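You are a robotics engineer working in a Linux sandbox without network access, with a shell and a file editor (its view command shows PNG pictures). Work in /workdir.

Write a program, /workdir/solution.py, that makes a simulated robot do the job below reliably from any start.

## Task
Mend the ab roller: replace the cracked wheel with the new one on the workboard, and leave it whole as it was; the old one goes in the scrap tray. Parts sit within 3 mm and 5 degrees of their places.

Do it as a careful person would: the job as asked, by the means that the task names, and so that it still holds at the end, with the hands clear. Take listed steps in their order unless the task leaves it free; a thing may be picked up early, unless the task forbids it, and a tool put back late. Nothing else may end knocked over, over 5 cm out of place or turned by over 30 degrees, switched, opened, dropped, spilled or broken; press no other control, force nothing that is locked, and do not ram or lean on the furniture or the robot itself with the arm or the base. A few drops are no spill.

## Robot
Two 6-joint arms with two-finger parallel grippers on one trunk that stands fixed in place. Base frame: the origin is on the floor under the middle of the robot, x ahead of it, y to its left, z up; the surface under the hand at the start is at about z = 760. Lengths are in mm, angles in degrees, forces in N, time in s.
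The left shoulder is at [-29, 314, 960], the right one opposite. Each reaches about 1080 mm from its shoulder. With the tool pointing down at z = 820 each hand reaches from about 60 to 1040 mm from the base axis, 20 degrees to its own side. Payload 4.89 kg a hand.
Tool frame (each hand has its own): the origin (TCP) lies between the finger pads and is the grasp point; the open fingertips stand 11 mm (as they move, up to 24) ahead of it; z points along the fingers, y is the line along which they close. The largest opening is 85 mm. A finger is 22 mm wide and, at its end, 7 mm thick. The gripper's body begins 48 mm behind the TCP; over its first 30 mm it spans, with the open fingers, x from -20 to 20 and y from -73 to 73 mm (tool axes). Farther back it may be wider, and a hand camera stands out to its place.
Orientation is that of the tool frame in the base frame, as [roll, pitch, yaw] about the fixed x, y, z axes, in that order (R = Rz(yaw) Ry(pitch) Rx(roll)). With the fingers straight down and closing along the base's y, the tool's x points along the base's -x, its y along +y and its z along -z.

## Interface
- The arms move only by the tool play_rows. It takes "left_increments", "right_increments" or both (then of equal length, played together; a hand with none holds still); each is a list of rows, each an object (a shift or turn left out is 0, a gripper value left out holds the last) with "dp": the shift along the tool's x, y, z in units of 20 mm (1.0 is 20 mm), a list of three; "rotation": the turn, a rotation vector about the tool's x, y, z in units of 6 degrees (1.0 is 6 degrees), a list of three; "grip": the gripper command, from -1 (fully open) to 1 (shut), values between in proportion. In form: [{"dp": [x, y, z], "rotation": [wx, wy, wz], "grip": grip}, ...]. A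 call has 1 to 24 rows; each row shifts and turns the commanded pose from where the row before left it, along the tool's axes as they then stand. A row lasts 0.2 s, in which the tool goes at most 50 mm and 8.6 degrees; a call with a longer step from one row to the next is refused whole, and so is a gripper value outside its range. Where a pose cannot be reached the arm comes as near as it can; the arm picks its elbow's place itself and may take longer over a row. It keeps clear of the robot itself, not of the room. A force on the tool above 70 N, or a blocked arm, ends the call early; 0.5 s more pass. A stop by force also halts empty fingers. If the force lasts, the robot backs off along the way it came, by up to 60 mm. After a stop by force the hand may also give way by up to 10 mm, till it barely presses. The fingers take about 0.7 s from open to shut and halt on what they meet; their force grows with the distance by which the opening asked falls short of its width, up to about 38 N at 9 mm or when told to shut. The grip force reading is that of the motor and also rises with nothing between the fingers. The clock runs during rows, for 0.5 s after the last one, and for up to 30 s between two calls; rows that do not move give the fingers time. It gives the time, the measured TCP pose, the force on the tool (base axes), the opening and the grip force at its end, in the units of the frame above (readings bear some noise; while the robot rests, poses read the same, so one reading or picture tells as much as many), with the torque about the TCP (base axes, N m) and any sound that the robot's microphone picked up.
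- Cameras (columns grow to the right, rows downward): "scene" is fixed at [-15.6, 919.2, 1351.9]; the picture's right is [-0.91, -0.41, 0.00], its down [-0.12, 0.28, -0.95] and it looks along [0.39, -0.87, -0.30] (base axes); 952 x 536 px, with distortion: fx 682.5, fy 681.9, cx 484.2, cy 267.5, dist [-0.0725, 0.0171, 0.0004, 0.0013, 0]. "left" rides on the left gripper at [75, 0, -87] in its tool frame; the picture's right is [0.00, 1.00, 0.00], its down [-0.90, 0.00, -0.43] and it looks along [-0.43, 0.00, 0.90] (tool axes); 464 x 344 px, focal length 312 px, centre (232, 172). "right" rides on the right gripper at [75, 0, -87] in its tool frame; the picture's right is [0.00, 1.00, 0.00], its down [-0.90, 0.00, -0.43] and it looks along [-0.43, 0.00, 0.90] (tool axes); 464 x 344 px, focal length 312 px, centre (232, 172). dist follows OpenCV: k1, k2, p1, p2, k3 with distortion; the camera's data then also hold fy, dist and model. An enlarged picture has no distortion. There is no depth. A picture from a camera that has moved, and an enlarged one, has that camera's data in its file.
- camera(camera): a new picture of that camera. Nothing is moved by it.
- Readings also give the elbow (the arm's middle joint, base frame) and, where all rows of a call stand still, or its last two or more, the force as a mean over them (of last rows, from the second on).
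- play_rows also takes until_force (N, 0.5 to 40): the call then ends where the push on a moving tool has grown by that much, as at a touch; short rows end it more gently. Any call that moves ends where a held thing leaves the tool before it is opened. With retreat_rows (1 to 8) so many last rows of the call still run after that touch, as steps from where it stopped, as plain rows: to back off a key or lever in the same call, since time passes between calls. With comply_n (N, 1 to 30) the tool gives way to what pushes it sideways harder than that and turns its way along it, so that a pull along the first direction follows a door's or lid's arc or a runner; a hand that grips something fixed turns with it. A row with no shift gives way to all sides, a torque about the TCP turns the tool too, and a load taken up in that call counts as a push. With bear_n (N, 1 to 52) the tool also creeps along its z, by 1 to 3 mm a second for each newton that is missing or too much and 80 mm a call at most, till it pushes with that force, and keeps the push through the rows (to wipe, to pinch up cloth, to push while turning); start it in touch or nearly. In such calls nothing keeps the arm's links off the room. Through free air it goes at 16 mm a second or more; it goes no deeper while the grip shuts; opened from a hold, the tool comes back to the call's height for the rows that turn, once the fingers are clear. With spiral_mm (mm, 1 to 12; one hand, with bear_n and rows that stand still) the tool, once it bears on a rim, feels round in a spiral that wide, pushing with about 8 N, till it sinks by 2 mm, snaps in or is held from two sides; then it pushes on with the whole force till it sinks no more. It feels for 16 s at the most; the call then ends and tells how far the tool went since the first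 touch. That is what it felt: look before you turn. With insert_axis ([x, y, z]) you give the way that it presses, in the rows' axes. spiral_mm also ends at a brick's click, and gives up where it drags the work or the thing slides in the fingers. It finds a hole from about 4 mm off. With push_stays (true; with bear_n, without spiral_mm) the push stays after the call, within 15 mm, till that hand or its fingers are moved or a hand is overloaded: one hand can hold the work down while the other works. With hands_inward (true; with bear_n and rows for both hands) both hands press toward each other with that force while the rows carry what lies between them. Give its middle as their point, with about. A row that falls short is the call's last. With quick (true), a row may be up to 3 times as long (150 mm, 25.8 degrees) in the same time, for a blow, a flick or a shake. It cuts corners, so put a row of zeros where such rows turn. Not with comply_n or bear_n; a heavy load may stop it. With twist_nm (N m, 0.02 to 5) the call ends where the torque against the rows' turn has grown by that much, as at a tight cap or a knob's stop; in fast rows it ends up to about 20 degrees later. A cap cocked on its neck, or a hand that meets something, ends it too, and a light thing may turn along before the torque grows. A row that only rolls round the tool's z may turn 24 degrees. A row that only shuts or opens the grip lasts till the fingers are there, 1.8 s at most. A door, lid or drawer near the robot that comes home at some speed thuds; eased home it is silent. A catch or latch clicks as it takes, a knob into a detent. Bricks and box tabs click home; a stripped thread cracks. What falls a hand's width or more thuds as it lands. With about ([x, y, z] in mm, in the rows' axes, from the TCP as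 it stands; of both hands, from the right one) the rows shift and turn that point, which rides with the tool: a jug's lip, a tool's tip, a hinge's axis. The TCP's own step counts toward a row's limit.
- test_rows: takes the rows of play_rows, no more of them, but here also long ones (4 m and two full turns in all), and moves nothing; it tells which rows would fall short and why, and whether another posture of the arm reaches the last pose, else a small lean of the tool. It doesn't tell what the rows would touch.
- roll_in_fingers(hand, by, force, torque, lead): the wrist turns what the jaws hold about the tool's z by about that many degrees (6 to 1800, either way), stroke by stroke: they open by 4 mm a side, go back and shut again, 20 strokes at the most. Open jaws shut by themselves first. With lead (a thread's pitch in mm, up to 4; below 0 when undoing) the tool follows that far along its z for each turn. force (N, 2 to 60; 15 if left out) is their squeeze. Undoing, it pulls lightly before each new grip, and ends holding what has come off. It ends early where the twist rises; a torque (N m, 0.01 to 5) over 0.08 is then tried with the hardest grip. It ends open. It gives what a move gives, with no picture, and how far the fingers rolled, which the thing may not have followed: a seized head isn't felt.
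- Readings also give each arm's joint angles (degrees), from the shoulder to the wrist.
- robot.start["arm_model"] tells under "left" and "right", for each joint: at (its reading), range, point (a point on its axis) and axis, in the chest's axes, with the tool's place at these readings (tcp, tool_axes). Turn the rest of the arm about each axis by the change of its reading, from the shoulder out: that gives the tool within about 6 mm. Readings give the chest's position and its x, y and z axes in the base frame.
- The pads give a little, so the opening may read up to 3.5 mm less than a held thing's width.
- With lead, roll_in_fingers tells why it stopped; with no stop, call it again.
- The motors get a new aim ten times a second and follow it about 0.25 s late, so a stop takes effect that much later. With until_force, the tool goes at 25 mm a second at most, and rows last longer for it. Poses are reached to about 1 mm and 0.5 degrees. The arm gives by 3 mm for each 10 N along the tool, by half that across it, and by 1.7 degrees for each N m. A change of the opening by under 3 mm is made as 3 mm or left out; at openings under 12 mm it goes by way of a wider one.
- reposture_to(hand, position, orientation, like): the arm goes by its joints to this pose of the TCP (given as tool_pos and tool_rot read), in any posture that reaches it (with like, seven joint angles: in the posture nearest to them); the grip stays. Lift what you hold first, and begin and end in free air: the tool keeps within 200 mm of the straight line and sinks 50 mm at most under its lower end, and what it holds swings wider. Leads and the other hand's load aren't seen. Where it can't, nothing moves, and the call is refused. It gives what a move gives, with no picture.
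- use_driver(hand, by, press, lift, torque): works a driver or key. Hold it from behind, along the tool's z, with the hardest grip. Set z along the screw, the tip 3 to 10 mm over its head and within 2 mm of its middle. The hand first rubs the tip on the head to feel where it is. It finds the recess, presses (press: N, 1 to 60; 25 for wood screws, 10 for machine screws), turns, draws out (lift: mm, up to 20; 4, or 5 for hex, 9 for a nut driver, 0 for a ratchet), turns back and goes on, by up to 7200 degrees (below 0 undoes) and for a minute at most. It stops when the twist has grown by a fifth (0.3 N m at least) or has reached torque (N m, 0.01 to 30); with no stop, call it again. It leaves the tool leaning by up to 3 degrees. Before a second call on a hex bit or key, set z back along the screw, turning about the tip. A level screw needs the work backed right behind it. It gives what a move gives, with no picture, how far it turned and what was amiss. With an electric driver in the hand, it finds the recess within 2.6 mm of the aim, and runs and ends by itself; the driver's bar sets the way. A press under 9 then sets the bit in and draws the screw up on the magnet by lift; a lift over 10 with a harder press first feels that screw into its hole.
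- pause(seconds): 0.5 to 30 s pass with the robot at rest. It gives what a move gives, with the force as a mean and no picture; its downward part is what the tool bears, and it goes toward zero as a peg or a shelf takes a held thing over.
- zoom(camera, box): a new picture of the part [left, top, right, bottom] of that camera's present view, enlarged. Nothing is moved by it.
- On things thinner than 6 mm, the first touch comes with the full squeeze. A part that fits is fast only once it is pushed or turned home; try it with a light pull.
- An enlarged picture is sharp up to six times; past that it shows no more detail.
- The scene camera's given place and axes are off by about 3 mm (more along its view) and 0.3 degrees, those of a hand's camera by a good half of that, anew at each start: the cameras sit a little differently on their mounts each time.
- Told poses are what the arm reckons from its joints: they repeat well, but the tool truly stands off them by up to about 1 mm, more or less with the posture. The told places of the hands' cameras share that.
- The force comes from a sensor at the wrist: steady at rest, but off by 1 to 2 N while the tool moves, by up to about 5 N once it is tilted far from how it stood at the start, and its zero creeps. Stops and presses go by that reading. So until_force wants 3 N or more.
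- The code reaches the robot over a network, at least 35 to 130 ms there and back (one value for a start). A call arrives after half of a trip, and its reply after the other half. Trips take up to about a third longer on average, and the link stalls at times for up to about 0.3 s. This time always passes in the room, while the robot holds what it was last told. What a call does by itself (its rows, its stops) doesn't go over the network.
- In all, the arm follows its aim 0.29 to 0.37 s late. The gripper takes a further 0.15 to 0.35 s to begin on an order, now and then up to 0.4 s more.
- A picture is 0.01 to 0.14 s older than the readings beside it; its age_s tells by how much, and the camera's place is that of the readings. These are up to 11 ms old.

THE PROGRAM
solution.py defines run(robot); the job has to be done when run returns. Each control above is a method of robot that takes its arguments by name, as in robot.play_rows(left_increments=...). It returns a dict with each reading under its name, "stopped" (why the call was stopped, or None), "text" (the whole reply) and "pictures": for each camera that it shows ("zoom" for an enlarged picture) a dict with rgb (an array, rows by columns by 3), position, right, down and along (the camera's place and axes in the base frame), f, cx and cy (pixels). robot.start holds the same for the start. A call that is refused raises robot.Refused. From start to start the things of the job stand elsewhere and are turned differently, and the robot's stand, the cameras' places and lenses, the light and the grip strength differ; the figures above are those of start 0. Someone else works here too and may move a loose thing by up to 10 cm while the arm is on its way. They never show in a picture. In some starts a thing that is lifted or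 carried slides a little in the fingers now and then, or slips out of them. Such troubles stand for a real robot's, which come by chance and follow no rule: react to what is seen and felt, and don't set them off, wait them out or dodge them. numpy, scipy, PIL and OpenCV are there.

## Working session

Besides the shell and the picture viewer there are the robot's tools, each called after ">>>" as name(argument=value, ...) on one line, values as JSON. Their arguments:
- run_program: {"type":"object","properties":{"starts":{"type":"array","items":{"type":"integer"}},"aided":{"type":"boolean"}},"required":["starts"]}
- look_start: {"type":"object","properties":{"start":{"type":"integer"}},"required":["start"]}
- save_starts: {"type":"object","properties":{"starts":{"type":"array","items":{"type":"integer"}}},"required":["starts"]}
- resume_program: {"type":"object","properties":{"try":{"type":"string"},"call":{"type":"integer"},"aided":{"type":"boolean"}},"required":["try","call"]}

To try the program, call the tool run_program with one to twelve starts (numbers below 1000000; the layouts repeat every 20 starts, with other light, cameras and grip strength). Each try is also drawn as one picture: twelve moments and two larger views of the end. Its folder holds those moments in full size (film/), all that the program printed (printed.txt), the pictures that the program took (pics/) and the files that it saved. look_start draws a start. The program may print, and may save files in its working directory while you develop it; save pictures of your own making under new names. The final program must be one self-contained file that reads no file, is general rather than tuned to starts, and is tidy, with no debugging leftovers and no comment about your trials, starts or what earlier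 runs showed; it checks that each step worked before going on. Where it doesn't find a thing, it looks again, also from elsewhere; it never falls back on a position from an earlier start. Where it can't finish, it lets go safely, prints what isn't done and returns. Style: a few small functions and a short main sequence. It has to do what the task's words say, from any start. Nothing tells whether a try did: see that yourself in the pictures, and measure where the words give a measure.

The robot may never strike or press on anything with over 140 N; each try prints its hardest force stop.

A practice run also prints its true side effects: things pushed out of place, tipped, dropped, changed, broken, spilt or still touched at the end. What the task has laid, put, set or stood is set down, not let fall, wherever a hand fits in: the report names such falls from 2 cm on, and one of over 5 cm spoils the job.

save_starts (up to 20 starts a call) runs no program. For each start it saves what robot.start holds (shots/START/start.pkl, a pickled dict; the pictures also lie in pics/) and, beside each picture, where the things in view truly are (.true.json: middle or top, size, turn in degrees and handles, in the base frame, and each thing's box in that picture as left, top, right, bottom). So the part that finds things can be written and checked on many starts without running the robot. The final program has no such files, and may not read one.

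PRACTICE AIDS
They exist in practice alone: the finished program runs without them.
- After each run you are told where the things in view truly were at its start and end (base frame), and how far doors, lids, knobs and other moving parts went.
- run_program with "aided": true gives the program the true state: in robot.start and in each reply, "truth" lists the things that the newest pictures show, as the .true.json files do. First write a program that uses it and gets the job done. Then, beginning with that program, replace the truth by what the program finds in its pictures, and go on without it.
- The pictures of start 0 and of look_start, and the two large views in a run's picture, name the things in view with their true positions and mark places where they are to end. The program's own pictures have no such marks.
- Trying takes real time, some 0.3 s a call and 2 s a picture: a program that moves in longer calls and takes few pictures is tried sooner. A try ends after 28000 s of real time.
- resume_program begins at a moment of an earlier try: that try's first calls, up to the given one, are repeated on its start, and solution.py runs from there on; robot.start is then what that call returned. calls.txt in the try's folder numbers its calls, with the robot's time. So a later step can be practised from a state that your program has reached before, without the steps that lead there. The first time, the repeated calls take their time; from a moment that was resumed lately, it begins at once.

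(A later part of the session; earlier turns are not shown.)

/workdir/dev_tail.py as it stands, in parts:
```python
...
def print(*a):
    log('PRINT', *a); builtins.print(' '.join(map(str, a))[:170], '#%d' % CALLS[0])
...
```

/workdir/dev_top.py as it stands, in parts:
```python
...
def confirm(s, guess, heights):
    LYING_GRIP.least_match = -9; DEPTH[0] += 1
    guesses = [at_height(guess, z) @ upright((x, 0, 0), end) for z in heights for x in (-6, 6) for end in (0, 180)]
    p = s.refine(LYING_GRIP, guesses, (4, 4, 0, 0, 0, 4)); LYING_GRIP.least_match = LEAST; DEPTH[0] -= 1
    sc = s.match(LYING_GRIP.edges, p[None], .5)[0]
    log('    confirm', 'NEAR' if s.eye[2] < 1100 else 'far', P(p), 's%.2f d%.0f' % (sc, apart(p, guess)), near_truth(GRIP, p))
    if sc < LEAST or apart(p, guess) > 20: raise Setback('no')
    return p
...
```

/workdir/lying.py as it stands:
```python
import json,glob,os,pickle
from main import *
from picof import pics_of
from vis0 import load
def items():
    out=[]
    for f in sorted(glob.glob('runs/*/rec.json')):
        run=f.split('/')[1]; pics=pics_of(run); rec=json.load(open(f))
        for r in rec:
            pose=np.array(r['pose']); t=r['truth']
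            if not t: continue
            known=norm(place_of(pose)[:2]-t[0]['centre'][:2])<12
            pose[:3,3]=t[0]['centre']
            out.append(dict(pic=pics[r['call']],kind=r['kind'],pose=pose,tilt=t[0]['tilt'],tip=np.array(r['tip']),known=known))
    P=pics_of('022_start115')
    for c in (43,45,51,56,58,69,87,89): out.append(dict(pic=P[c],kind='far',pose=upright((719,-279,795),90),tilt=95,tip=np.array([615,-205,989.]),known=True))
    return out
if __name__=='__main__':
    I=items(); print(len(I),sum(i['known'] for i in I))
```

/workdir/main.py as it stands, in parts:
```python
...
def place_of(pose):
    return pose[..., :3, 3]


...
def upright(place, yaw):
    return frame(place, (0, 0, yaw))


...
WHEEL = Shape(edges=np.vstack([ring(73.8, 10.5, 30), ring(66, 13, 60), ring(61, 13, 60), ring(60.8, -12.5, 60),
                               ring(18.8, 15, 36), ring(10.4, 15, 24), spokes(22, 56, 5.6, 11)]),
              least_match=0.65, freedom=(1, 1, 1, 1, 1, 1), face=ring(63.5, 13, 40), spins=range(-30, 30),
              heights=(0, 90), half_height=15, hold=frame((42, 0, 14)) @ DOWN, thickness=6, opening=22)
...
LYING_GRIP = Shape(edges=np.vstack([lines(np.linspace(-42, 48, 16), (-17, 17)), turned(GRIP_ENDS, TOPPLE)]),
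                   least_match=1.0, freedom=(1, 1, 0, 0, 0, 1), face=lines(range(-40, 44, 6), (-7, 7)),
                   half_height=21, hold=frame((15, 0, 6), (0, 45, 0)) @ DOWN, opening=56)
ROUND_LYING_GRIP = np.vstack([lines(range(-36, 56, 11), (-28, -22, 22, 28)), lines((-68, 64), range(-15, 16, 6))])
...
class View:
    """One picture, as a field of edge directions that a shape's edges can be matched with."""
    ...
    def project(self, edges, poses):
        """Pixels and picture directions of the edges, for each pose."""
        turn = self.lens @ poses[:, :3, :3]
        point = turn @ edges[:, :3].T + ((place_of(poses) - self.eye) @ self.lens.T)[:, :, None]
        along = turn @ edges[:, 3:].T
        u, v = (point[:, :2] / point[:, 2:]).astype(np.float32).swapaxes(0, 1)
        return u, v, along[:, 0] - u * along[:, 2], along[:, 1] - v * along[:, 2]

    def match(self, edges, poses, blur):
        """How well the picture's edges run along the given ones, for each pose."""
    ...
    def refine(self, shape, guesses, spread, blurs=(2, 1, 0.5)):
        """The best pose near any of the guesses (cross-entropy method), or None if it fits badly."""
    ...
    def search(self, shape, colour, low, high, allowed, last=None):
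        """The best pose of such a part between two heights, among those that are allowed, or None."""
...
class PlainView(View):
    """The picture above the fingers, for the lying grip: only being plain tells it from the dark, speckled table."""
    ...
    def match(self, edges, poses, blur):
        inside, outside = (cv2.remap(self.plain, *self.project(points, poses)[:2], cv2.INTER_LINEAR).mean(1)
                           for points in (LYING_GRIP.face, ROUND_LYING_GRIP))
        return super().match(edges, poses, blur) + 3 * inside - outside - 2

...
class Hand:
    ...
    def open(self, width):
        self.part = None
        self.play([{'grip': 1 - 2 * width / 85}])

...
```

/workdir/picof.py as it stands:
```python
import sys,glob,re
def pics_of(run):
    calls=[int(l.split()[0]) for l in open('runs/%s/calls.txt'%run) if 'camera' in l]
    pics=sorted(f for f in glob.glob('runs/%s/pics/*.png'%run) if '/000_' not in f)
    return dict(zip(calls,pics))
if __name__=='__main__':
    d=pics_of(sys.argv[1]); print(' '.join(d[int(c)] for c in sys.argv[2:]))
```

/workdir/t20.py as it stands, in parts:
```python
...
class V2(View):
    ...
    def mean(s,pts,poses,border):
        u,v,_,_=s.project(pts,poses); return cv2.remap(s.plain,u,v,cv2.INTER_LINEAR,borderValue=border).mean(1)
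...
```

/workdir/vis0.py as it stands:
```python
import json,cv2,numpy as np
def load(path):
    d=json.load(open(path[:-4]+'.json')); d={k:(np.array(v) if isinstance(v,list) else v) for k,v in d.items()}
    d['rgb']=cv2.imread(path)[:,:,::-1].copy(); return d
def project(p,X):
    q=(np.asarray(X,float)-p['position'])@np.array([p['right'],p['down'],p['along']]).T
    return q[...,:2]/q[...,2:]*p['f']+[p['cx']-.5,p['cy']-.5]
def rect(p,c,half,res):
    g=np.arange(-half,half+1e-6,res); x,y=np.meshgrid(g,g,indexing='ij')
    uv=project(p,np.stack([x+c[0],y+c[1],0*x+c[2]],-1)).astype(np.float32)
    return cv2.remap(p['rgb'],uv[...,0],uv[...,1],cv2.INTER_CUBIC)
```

>>> run_program(starts=[61,62,65,70], aided=true)

```text
start 61: the program ran to its end; ended at 473 s after 245 calls; force stops 0; side effects: ab grip on the floor; picture: runs/025_start61/film.png
truly, at the start (base frame, mm): wheel middle [625.0, -120.0, 814.0], turned -76.0 degrees; wheel middle [615.0, -305.0, 929.0], turned -90.0 degrees; roller grip middle [615.0, -305.0, 998.0], turned -90.0 degrees; cracked wheel middle [615.0, -305.0, 899.0], turned -90.0 degrees; scrap top [633.0, 72.0, 778.0], turned -90.0 degrees
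truly, at the end (base frame, mm): wheel middle [625.0, -120.0, 814.0], turned -76.0 degrees; wheel middle [615.0, -306.0, 929.0], turned -90.0 degrees; roller grip middle [836.0, -847.0, 21.0], turned 73.0 degrees; cracked wheel middle [615.0, -306.0, 899.0], turned -90.0 degrees; scrap top [633.0, 72.0, 778.0], turned -90.0 degrees; A-marked box front latch middle [783.0, -324.0, 911.0], turned to 165.0 degrees (shut 0.0, open 165.0); grey latch tongue middle [773.0, -324.0, 904.0], turned to 0.0 degrees (shut 0.0, open 20.0); A-marked box middle [923.0, -324.0, 848.0], turned 0.0 degrees; roller axle middle [615.0, -306.0, 883.0], turned -91.0 degrees; roller leaflet middle [920.0, 47.0, 893.0], turned -88.0 degrees; workboard middle [645.0, -165.0, 798.0], turned -90.0 degrees
truly, parts that move: A-marked box front latch turns from 0 (shut) to 165 (open) degrees: 165 at the start, 165 to 165 on the way, 165 at the end; grey latch tongue turns from 0 (shut) to 20 (open) degrees: 0 at the start, 0 to 0 on the way, 0 at the end; collar grip turns from 0 (shut) to 40 (open) degrees: -0 at the start, -0 to -0 on the way, -0 at the end; collar grip turns from 0 (shut) to 40 (open) degrees: -0 at the start, -0 to -0 on the way, -0 at the end; collar grip turns from 0 (shut) to 40 (open) degrees: -0 at the start, -0 to -0 on the way, -0 at the end; collar grip turns from 0 (shut) to 40 (open) degrees: -0 at the start, -0 to -0 on the way, -0 at the end
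on axle None #28
upright None #97
DROP [(array([ 220., -539., -753.]), 95)] #119
Setback with the grip: injected #119
Setback with the grip: it is not where it was #154
Setback with the grip: the right hand fell short #160
Setback with the grip: the right hand fell short #191
Setback with the grip: the right hand fell short #197
Setback with the grip: the grip is not to be seen #235
Setback with the grip: the right hand fell short #243
ended gave up on the grip #245

start 62: the program ran to its end; ended at 670 s after 318 calls; force stops 0; side effects: none; picture: runs/025_start62/film.png
truly, at the start (base frame, mm): wheel middle [575.0, -20.0, 814.0], turned -76.0 degrees; wheel middle [565.0, -205.0, 929.0], turned -90.0 degrees; roller grip middle [565.0, -205.0, 998.0], turned -90.0 degrees; cracked wheel middle [565.0, -205.0, 899.0], turned -90.0 degrees; scrap top [583.0, 172.0, 778.0], turned -90.0 degrees; roller axle middle [565.0, -205.0, 883.0], turned -90.0 degrees; grey latch tongue middle [723.0, -224.0, 904.0], turned to 0.0 degrees (shut 0.0, open 20.0); A-marked box front latch middle [733.0, -224.0, 911.0], turned to 165.0 degrees (shut 0.0, open 165.0); scrap tray middle [583.0, 172.0, 791.0], turned -90.0 degrees
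truly, at the end (base frame, mm): wheel middle [575.0, -20.0, 814.0], turned -76.0 degrees; wheel middle [565.0, -205.0, 929.0], turned -91.0 degrees; roller grip middle [651.0, -281.0, 827.0], turned 52.0 degrees; cracked wheel middle [565.0, -205.0, 899.0], turned -90.0 degrees; scrap top [583.0, 172.0, 778.0], turned -90.0 degrees; A-marked box front latch middle [733.0, -224.0, 911.0], turned to 165.0 degrees (shut 0.0, open 165.0); grey latch tongue middle [723.0, -224.0, 904.0], turned to 0.0 degrees (shut 0.0, open 20.0); roller axle middle [565.0, -205.0, 883.0], turned -91.0 degrees; A-marked box middle [873.0, -224.0, 848.0], turned 0.0 degrees; workboard middle [595.0, -65.0, 798.0], turned -90.0 degrees
truly, parts that move: grey latch tongue turns from 0 (shut) to 20 (open) degrees: 0 at the start, 0 to 0 on the way, 0 at the end; A-marked box front latch turns from 0 (shut) to 165 (open) degrees: 165 at the start, 165 to 165 on the way, 165 at the end; grey latch tongue turns from 0 (shut) to 20 (open) degrees: 0 at the start, 0 to 0 on the way, 0 at the end; grey latch tongue turns from 0 (shut) to 20 (open) degrees: 0 at the start, 0 to 0 on the way, 0 at the end; collar grip turns from 0 (shut) to 40 (open) degrees: -0 at the start, -0 to -0 on the way, -0 at the end; collar grip turns from 0 (shut) to 40 (open) degrees: -0 at the start, -0 to -0 on the way, -0 at the end
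on axle None #32
upright None #96
DROP [(array([ 113., -250.,    9.]), 95)] #117
Setback with the grip: injected #117
ok #177
DROP [(array([ 85., -75.,  55.]), 0)] #198
Setback with the grip: injected #198
Setback with the grip: the fingers cannot get down to it #213
Setback with the grip: the fingers cannot get down to it #225
Setback with the grip: the fingers cannot get down to it #242
Setback with the grip: the fingers cannot get down to it #254
Setback with the grip: the fingers cannot get down to it #304
Setback with the grip: the fingers cannot get down to it #316
ended gave up on the grip #318

start 65: the program ran to its end; ended at 440 s after 216 calls; force stops 0; side effects: none; picture: runs/025_start65/film.png
truly, at the start (base frame, mm): wheel middle [575.0, -120.0, 814.0], turned -76.0 degrees; wheel middle [565.0, -305.0, 929.0], turned -90.0 degrees; roller grip middle [565.0, -305.0, 998.0], turned -90.0 degrees; cracked wheel middle [565.0, -305.0, 899.0], turned -90.0 degrees; scrap top [583.0, 72.0, 778.0], turned -90.0 degrees; roller axle middle [565.0, -305.0, 883.0], turned -90.0 degrees; A-marked box front latch middle [733.0, -323.0, 911.0], turned to 165.0 degrees (shut 0.0, open 165.0); grey latch tongue middle [723.0, -323.0, 904.0], turned to 0.0 degrees (shut 0.0, open 20.0)
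truly, at the end (base frame, mm): wheel middle [575.0, -120.0, 814.0], turned -76.0 degrees; wheel middle [565.0, -305.0, 929.0], turned -90.0 degrees; roller grip middle [786.0, -459.0, 781.0], turned 31.0 degrees; cracked wheel middle [565.0, -305.0, 899.0], turned -90.0 degrees; scrap top [583.0, 72.0, 778.0], turned -90.0 degrees; A-marked box front latch middle [734.0, -322.0, 911.0], turned to 165.0 degrees (shut 0.0, open 165.0); grey latch tongue middle [724.0, -322.0, 904.0], turned to 0.0 degrees (shut 0.0, open 20.0); roller axle middle [565.0, -305.0, 883.0], turned -90.0 degrees; workboard middle [595.0, -165.0, 798.0], turned -90.0 degrees; A-marked box middle [875.0, -322.0, 848.0], turned 0.0 degrees
truly, parts that move: A-marked box front latch turns from 0 (shut) to 165 (open) degrees: 165 at the start, 165 to 165 on the way, 165 at the end; grey latch tongue turns from 0 (shut) to 20 (open) degrees: 0 at the start, 0 to 0 on the way, 0 at the end; collar grip turns from 0 (shut) to 40 (open) degrees: -0 at the start, -0 to -0 on the way, -0 at the end; collar grip turns from 0 (shut) to 40 (open) degrees: -0 at the start, -0 to -0 on the way, -0 at the end; collar grip turns from 0 (shut) to 40 (open) degrees: -0 at the start, -0 to -0 on the way, -0 at the end; collar grip turns from 0 (shut) to 40 (open) degrees: -0 at the start, -0 to -0 on the way, -0 at the end
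on axle None #28
upright None #99
DROP [(array([ 222., -155.,    8.]), 95)] #123
Setback with the grip: injected #123
Setback with the grip: something is in the way #136
Setback with the grip: it is not where it was #163
Setback with the grip: something is in the way #177
Setback with the grip: it is not where it was #190
Setback with the grip: something is in the way #204
Setback with the grip: something is in the way #214
ended gave up on the grip #216

start 70: the program ran to its end; ended at 864 s after 422 calls; force stops 0; side effects: ab grip was dropped, not set down; picture: runs/025_start70/film.png
truly, at the start (base frame, mm): wheel middle [675.0, -70.0, 814.0], turned -76.0 degrees; wheel middle [665.0, -255.0, 929.0], turned -90.0 degrees; roller grip middle [665.0, -255.0, 998.0], turned -90.0 degrees; cracked wheel middle [665.0, -255.0, 899.0], turned -90.0 degrees; scrap top [683.0, 122.0, 778.0], turned -90.0 degrees; roller axle middle [665.0, -255.0, 883.0], turned -90.0 degrees; grey latch tongue middle [823.0, -274.0, 904.0], turned to 0.0 degrees (shut 0.0, open 20.0); A-marked box front latch middle [833.0, -274.0, 911.0], turned to 165.0 degrees (shut 0.0, open 165.0)
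truly, at the end (base frame, mm): wheel middle [672.0, -70.0, 814.0], turned -77.0 degrees; wheel middle [661.0, -256.0, 929.0], turned -91.0 degrees; roller grip middle [770.0, -410.0, 827.0], turned 176.0 degrees; cracked wheel middle [660.0, -256.0, 899.0], turned -91.0 degrees; scrap top [682.0, 122.0, 778.0], turned -91.0 degrees; grey latch tongue middle [823.0, -274.0, 904.0], turned to 0.0 degrees (shut 0.0, open 20.0); A-marked box front latch middle [833.0, -274.0, 911.0], turned to 165.0 degrees (shut 0.0, open 165.0); roller axle middle [661.0, -256.0, 883.0], turned -90.0 degrees; A-marked box middle [973.0, -274.0, 848.0], turned 0.0 degrees; workboard middle [692.0, -115.0, 798.0], turned -91.0 degrees; collar grip middle [1181.0, -484.0, 775.0], turned to -0.0 degrees (shut 0.0, open 40.0)
truly, parts that move: grey latch tongue turns from 0 (shut) to 20 (open) degrees: 0 at the start, 0 to 0 on the way, 0 at the end; A-marked box front latch turns from 0 (shut) to 165 (open) degrees: 165 at the start, 165 to 165 on the way, 165 at the end; collar grip turns from 0 (shut) to 40 (open) degrees: -0 at the start, -0 to -0 on the way, -0 at the end; collar grip turns from 0 (shut) to 40 (open) degrees: -0 at the start, -0 to -0 on the way, -0 at the end; collar grip turns from 0 (shut) to 40 (open) degrees: -0 at the start, -0 to -0 on the way, -0 at the end; collar grip turns from 0 (shut) to 40 (open) degrees: -0 at the start, -0 to -0 on the way, -0 at the end
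on axle None #29
upright None #93
DROP [(array([  70., -102.,   20.]), 95)] #113
Setback with the grip: injected #113
ok #175
DROP [(array([ 66., -94.,  20.]), 95)] #197
Setback with the grip: injected #197
ok #260
DROP [(array([  69., -107.,   52.]), 0)] #281
Setback with the grip: injected #281
ok #337
DROP [(array([  94., -106.,   20.]), 95)] #360
Setback with the grip: injected #360
ok #422
```

```bash
cd /workdir; cp main_v5.py solution.py; grep -h "confirm NEAR" runs/025_*/log.txt | awk '{print $0}' | sed 's/.*t[0-9.]* s/s/' | cut -c1-60 | sort -r | head -24; echo; grep -c "confirm NEAR" runs/025_*/log.txt; echo; sed -n '/#123 /,/#137 /p' runs/025_start65/log.txt | cut -c1-165; grep -B1 "PRINT Setback.*in the way" runs/025_start65/log.txt | grep -v -e PRINT -e "^--" | cut -c1-130; grep -B1 "PRINT Setback.*cannot get" runs/025_start62/log.txt | head -1 | cut -c1-130
```

```text
s1.50 d1 err [ -2.    7.4 -14. ] truth y-167.0 t95
s1.47 d1 err [ -1.1   7.3 -14. ] truth y-165.0 t95
s1.43 d9 err [  1.2   2.7 -14. ] truth y-139.0 t95
s1.22 d4 err [-0.7  0.2  0. ] truth y31.0 t95
s1.20 d3 err [-1.   0.1  0. ] truth y31.0 t95
s1.19 d6 err [ 1.1 -1.1  0. ] truth y71.0 t95
s1.18 d4 err [-0.6  0.  13. ] truth y31.0 t95
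s1.08 d11 err [ -3.9  -3.  -33.5] truth y52.0 t0
s1.04 d46 err [-20.8 -10.4 -33.5] truth y-90.0 t0
s1.03 d18 err [ -3.2  -1.2 -46. ] truth y52.0 t0
s1.02 d26 err [-13.7  -3.  -31.6] truth y-90.0 t0
s1.00 d6 err [-57.3 269.2 -46. ] truth y-90.0 t0
s0.99 d19 err [  0.7  -2.3 -46. ] truth y52.0 t0
s0.97 d6 err [  43.6  112.5 -217. ] truth y-90.0 t0
s0.97 d39 err [-14.1  -4.7 -33. ] truth y-90.0 t0
s0.96 d7 err [-173.9  655.7  760. ] truth y73.0 t95
s0.96 d6 err [-171.7  657.8  760. ] truth y73.0 t95
s0.96 d18 err [ -3.5  -3.2 -46. ] truth y-169.0 t0
s0.95 d6 err [-15.   12.7 -46. ] truth y-90.0 t0
s0.95 d25 err [-72.8 181.1 -46. ] truth y52.0 t0
s0.95 d10 err [-170.4  658.9  760. ] truth y73.0 t95
s0.94 d5 err [  36.7  113.9 -201.7] truth y-90.0 t0
s0.93 d28 err [ -3.5   2.  -30.7] truth y-90.0 t0
s0.91 d22 err [-11.7  -5.1 -46. ] truth y52.0 t0

runs/025_start61/log.txt:8
runs/025_start62/log.txt:10
runs/025_start65/log.txt:7
runs/025_start70/log.txt:9

  #136 r n24  {'until_force': 8} -> t285 [803.6, -472.8, 907.6] [-179.7, 0.0, -36.2] F[-0.8, -0.8, 0.8] w55.6 stopped in row 18 (r
  #177 r n24  {'until_force': 8} -> t360 [768.2, -446.8, 955.4] [-179.9, 0.0, -36.9] F[-1.1, -1.0, 1.6] w56.0 stopped in row 9 (ri
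  #204 r n24  {'until_force': 8} -> t417 [803.3, -472.4, 907.2] [-179.9, -0.2, 143.0] F[-0.4, -0.6, 0.3] w56.0 stopped in row 17 (
  #214 r n16  {'until_force': 8} -> t437 [590.5, -332.4, 955.0] [-179.2, 0.0, -90.1] F[-0.5, -0.2, 2.4] w70.0 stopped in row 9 (ri
  #213 r n17  {'until_force': 6} -> t449 [645.7, -302.9, 831.6] [-179.8, 0.0, -97.5] F[-1.2, -0.7, 2.1] w56.4 stopped in row 5 (ri
```

```bash
cd /workdir; python3 - <<'E'
import re,numpy as np
for l in open('runs/025_start70/log.txt'):
    m=re.search(r'F\[([^\]]*)\]',l)
    if m:
        F=np.array(m.group(1).split(','),float)
        if np.linalg.norm(F)>6: print(l[:150].rstrip())
    elif re.match('stand_up|PRINT DROP',l): print(l[:80].rstrip())
E
ls runs/025_start70/pics | wc -l
```

```text
PRINT DROP [(array([  70., -102.,   20.]), 95)]
stand_up
PRINT DROP [(array([ 66., -94.,  20.]), 95)]
stand_up
PRINT DROP [(array([  69., -107.,   52.]), 0)]
PRINT DROP [(array([  94., -106.,   20.]), 95)]
stand_up
200
```

View /workdir/runs/025_start70/film.png

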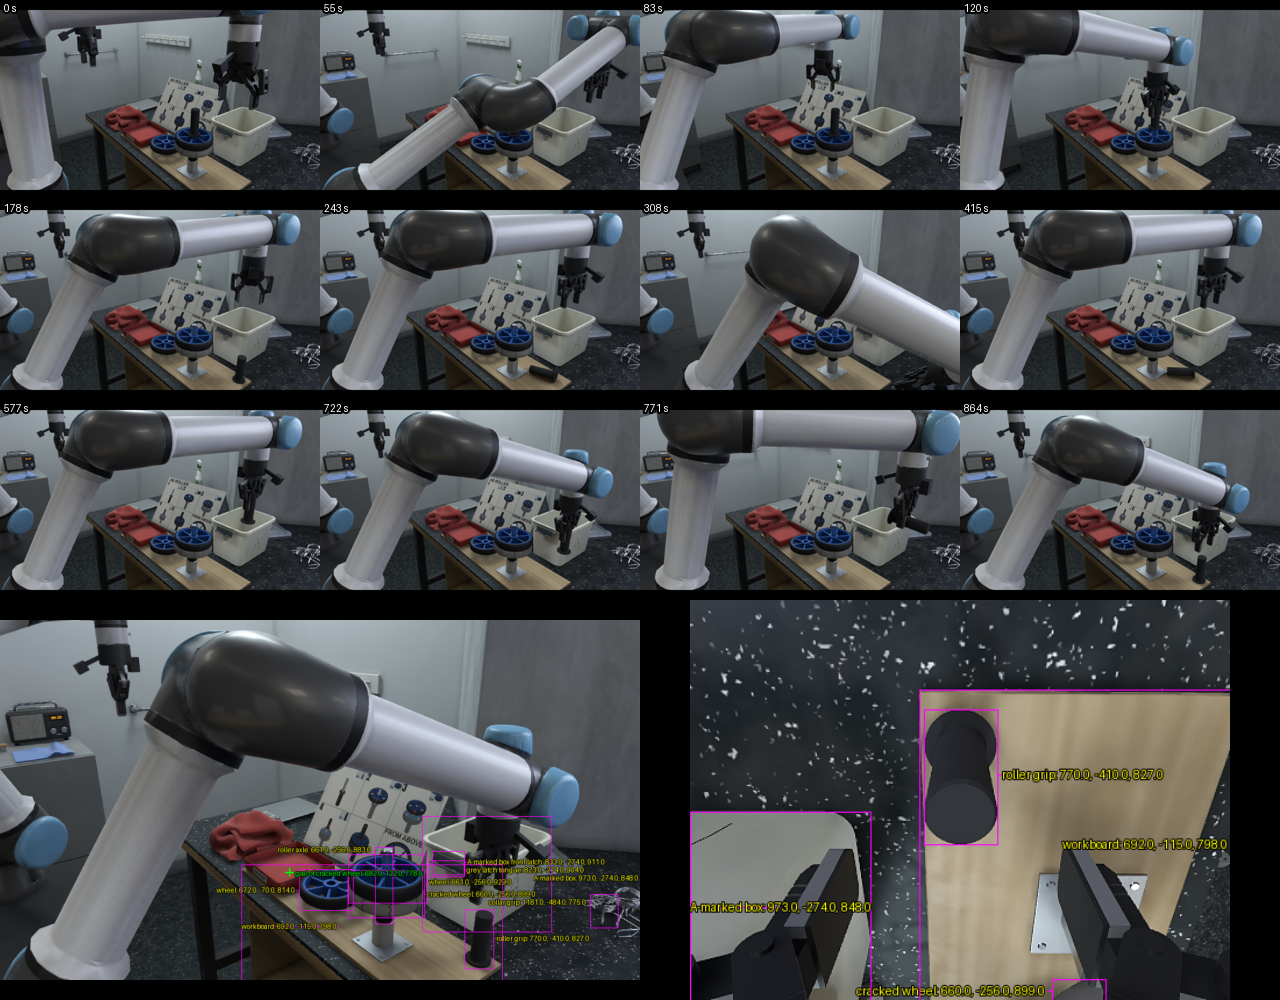

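```bash
cd /workdir; sed -n '/^stand_up/,/^put/p' runs/025_start70/log.txt | head -42 | cut -c1-140; python3 - <<'E'
from lying import *
P=pics_of('025_start70')
g=upright((665,-255,929),-90); last=None
for c,f in P.items():
    p=load(f)
    if p['position'][2]<1150: continue
    v=View(p); u,w,_,_=v.project(WHEEL.edges,g[None])
    if ((u>0)&(u<463)&(w>0)&(w<300)).mean()<.97: continue
    q=v.refine(WHEEL,[g],(3,3,3,1,1,1))
    if q is not None: print(c,(place_of(q)-place_of(g)).round(1),end='; ')
E
```

```text
stand_up
shift_lying
  #122 r n1 -0.3176470588235294  -> t257 [735.5, -349.1, 966.4] [-179.8, 0.2, -70.6] F[0.3, -0.1, 0.4] w56.4 
  #123 r n4   -> t259 [735.2, -349.1, 1105.1] [-179.7, 0.2, -70.6] F[0.1, -0.8, 0.3] w56.4 
  #124 r n1   -> t260 [741.5, -369.8, 1105.6] [179.8, -0.1, -71.0] F[-0.2, -0.5, 0.2] w56.4 
  #125 r n24  {'until_force': 8} -> t265 [741.5, -369.8, 985.3] [179.8, -0.1, -71.1] F[0.6, -0.5, 0.1] w56.4 
  #126 r n24  {'until_force': 8} -> t271 [740.7, -369.8, 865.4] [179.8, -0.1, -71.1] F[-0.1, -0.9, 0.7] w56.4 
  #127 r n5  {'until_force': 8} -> t272 [740.6, -369.6, 839.7] [179.8, -0.1, -71.1] F[0.0, -0.6, 0.3] w56.4 
  #128 r n16  {'until_force': 6} -> t275 [741.4, -369.7, 794.1] [179.8, 0.0, -71.1] F[-1.2, 0.3, 2.1] w56.4 stopped in row 11 (right hand): 
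  #129 r n1   -> t276 [741.4, -369.8, 803.5] [179.8, -0.1, -71.1] F[0.7, -0.5, -0.5] w56.4 
  #130 r n1 1.0  -> t278 [741.4, -369.7, 803.7] [179.8, -0.1, -71.1] F[0.6, -1.1, -0.4] w33.3 
  #131 r n8   -> t280 [741.7, -371.0, 1104.6] [179.8, -0.1, -71.1] F[0.7, -0.6, -0.6] w32.7 
  #132 r n24   -> t286 [669.3, -516.5, 1104.0] [179.8, -0.4, 98.4] F[0.3, 0.3, 0.0] w32.7 
  #133 r n1   -> t287 [665.6, -522.8, 1104.3] [179.7, -0.4, 90.4] F[-0.2, -0.1, -0.8] w32.7 
  #134 r n24  {'until_force': 8} -> t292 [666.0, -522.6, 984.1] [-179.9, 0.0, 89.9] F[-0.1, 0.3, -0.4] w32.7 
  #135 r n24  {'until_force': 8} -> t298 [665.2, -522.3, 864.5] [-179.6, 0.3, 89.5] F[-0.3, 0.3, 0.1] w32.7 
  #136 r n8  {'until_force': 8} -> t300 [665.4, -522.6, 824.4] [-179.6, 0.3, 89.4] F[0.1, -0.6, -0.4] w32.7 
  #137 r n13  {'until_force': 5} -> t302 [664.8, -521.9, 813.1] [-179.5, 0.5, 89.4] F[0.8, -0.9, 1.1] w32.7 stopped in row 4 (right hand): t
  #138 r n1 -0.3176470588235294  -> t303 [664.8, -521.9, 813.1] [-179.6, 0.4, 89.4] F[0.4, -0.9, 0.5] w56.4 
shift_lying
  #139 r n1 -0.3176470588235294  -> t304 [664.8, -521.9, 813.1] [-179.6, 0.4, 89.4] F[0.7, -1.0, 0.4] w56.4 
  #140 r n3   -> t305 [665.4, -522.9, 915.5] [-179.6, 0.5, 89.4] F[-0.1, -0.2, 0.0] w56.4 
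  #141 r n7   -> t308 [665.7, -558.1, 915.2] [-179.6, -45.3, 90.0] F[-0.3, 1.0, -0.3] w56.4 
  #142 r n11  {'until_force': 8} -> t311 [665.4, -559.4, 860.3] [179.9, -45.1, 89.9] F[0.3, 1.1, -0.1] w56.4 
  #143 r n21  {'until_force': 6} -> t316 [665.9, -560.1, 782.0] [-180.0, -45.1, 89.9] F[0.0, 1.6, 1.4] w56.7 stopped in row 18 (right hand):
  #144 r n1   -> t316 [665.7, -559.8, 791.4] [179.9, -45.1, 89.9] F[0.1, 1.4, -0.4] w56.4 
  #145 r n1 1.0  -> t318 [665.6, -560.0, 791.4] [-180.0, -45.1, 89.8] F[0.1, 1.1, -0.5] w32.7 
  #146 r n4   -> t320 [665.7, -559.7, 914.4] [-180.0, -45.1, 89.8] F[0.1, 0.4, -1.4] w32.7 
  #147 r n24   -> t326 [770.0, -416.5, 915.2] [-179.9, 50.0, -89.8] F[0.1, 1.2, -1.1] w32.7 
  #148 r n8  {'until_force': 8} -> t329 [770.7, -416.7, 877.8] [-179.9, 50.0, -89.8] F[0.0, 1.5, -0.7] w32.7 
  #149 r n24  {'until_force': 5} -> t330 [771.3, -416.6, 863.7] [-179.9, 50.1, -89.8] F[-0.8, 2.2, 1.3] w32.7 stopped in row 5 (right hand):
  #150 r n1 -0.3176470588235294  -> t332 [770.5, -417.5, 863.9] [-179.9, 50.1, -89.7] F[-0.6, 2.1, 0.8] w56.4 
  #151 r n7   -> t334 [770.4, -415.5, 1105.5] [-179.8, 49.9, -89.9] F[0.4, 2.0, -0.6] w56.4 
  #152 r n7   -> t336 [771.1, -434.9, 1105.2] [-180.0, 0.2, -90.2] F[-0.1, -0.1, -0.5] w56.4 
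  #153 picture
    search grey [ 770.9 -401.8  823.9] y90.0 t0.0 s1.48 err [ 0.9  2.2 -3.1] truth y-127.0 t0 0.8s
  #154 r n1   -> t338 [770.9, -401.8, 1104.8] [179.6, -0.3, -89.6] F[-0.2, -0.8, 0.0] w56.4 
  #155 r n24  {'until_force': 8} -> t343 [770.7, -401.9, 985.2] [-179.7, -0.1, -89.6] F[0.3, -0.1, 0.0] w56.4 
  #156 r n11  {'until_force': 8} -> t346 [770.8, -401.9, 929.9] [-179.8, -0.1, -90.1] F[-0.4, -0.6, -0.4] w56.4 
  #157 r n3   -> t347 [770.8, -401.9, 930.0] [-179.7, -0.1, -90.1] F[-0.3, -0.6, -0.4] w56.4 
  #158 picture
    refine [ 771.3 -402.7  827.8] y90.0 t0.0 s1.53 err [1.3 1.3 0.8] truth y-127.0 t0
4 [0.5 1.2 0.5]; 5 [0.2 1.3 0.9]; 7 [0.7 0.5 1.3]; 16 [0.4 0.3 0.9]; 34 [0.5 0.6 1.5]; 38 [0.8 1.  1. ]; 54 [-0.5  1.5  0.7]; 73 [-0.8  0.8  0.7]; 280 [-3.8 -0.5  1.1]; 294 [-3.7 -0.7  1.1]; 314 [-4.  -0.4  0.7]; 
```

```bash
cd /workdir; for r in 62 70; do awk '/^stand_up/{f=1;print "--"} /picture/{f=0} f&&/until_force.: [56]}.*stopped/{print $1,$8,$9,$10,$11}' runs/025_start$r/log.txt | tr '\n' ' '; echo; done
cat > t29.py <<'E'
import re
from lying import *
def parts(v,q):
    i,o=(cv2.remap(v.plain,*v.project(p,q[None])[:2],cv2.INTER_LINEAR).mean() for p in (LYING_GRIP.face,ROUND_LYING_GRIP))
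    return View.match(v,LYING_GRIP.edges,q[None],.5)[0],i,o
T=[];F=[]
for d in sorted(glob.glob('runs/025_*')):
    P=pics_of(d[5:])
    for l in open(d+'/log.txt'):
        m=re.match(r'\s+#(\d+) picture',l)
        if m: c=int(m.group(1))
        m=re.search(r'confirm NEAR \[([^\]]*)\] y(\S+) t\S+ s(\S+) d(\d+)(?: err \[([^\]]*)\] truth y\S+ t(\d+))?',l)
        if m:
            q=upright(np.array(m.group(1).split(),float),float(m.group(2))); true=m.group(5) and int(m.group(6))>45 and norm(np.array(m.group(5).split(),float)[:2])<15
            (T if true else F).append(parts(PlainView(load(P[c])),q))
for i in items():
    if i['known'] and i['kind']=='mid':
        v=PlainView(load(i['pic'])); T.append(parts(v,v.confirm(i['pose'],(781,795))))
T,F=np.array(T),np.array(F); np.set_printoptions(precision=2,suppress=True,linewidth=160)
print(T[np.argsort(T[:,0])][:12].T); print(F[np.argsort(-F[:,0])][:12].T)
for w in (1,1.5,2,3):
    s=lambda A:w*A[:,0]+3*A[:,1]-A[:,2]-2
    print(w,np.sort(s(T))[:4],np.sort(s(F))[-4:])
E
python3 t29.py
```

```text
-- #132 [681.6, -478.7, 779.7] [-180.0, #140 [567.3, -517.8, 788.4] [-179.9, #146 [566.3, -510.9, 781.2] [180.0, #152 [671.8, -368.0, 842.2] [179.8, -- #213 [645.7, -302.9, 831.6] [-179.8, -- #242 [644.7, -305.6, 831.4] [-179.9, 
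-- #128 [741.4, -369.7, 794.1] [179.8, #137 [664.8, -521.9, 813.1] [-179.5, #143 [665.9, -560.1, 782.0] [-180.0, #149 [771.3, -416.6, 863.7] [-179.9, -- #212 [749.0, -361.7, 794.1] [179.9, #221 [666.5, -522.2, 822.6] [179.8, #227 [665.9, -559.0, 782.2] [179.9, #233 [771.3, -416.3, 864.6] [-179.7, -- #375 [765.0, -374.1, 794.0] [180.0, #384 [665.4, -522.8, 788.8] [-179.5, #390 [665.5, -559.3, 782.2] [180.0, #396 [770.6, -417.1, 848.1] [-179.9, 
[[0.38 0.52 0.6  0.65 0.69 0.72 0.77 0.78 0.79 0.8  0.8  0.81]
 [1.   1.   1.   1.   1.   1.   1.   1.   1.   1.   1.   1.  ]
 [0.29 0.31 0.41 0.47 0.31 0.44 0.48 0.34 0.59 0.42 0.51 0.59]]
[[0.31 0.29 0.27 0.25 0.25 0.25 0.24 0.22 0.21 0.2  0.2  0.19]
 [1.   1.   1.   1.   1.   1.   1.   1.   1.   1.   1.   0.91]
 [0.23 0.25 0.31 0.26 0.3  0.29 0.44 0.25 0.17 0.25 0.21 0.25]]
1 [1.08 1.17 1.18 1.2 ] [1.02 1.03 1.04 1.08]
1.5 [1.27 1.48 1.5  1.5 ] [1.13 1.14 1.18 1.23]
2 [1.46 1.74 1.8  1.83] [1.24 1.25 1.32 1.38]
3 [1.84 2.27 2.4  2.48] [1.51 1.51 1.61 1.69]
```

```bash
cd /workdir && ls && wc -l main.py main_v5.py solution.py && cmp solution.py main_v5.py && echo same
```

```text
aided1.py
aided2.py
c1.py
c2.py
c3.py
c4.py
c5.py
dev_drop.py
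dev_lay.py
dev_tail.py
dev_top.py
ds.py
e2.py
eng.py
exp1.py
h0.pkl
h1.pkl
held.pkl
held.py
lib_head.py
lying.py
main.py
main2.py
main_v1.py
main_v2.py
main_v3.py
main_v4.py
main_v5.py
mont.py
o0.txt
o1.txt
picof.py
pics
runs
shots
solution.py
start0
t1.py
t10.py
t11.py
t12.py
t13.py
t14.py
t14b.py
t15.py
t16.py
t17.py
t18.py
t19.py
t2.py
t20.py
t21.py
t22.py
t23.py
t24.py
t25.py
t26.py
t27.py
t28.py
t29.py
t3.py
t4.py
t5.py
t6.py
t7.py
t8.py
t9.py
tab.py
tray_items.pkl
v1.py
vis0.py
  731 main.py
  629 main_v5.py
  629 solution.py
 1989 total
same
```

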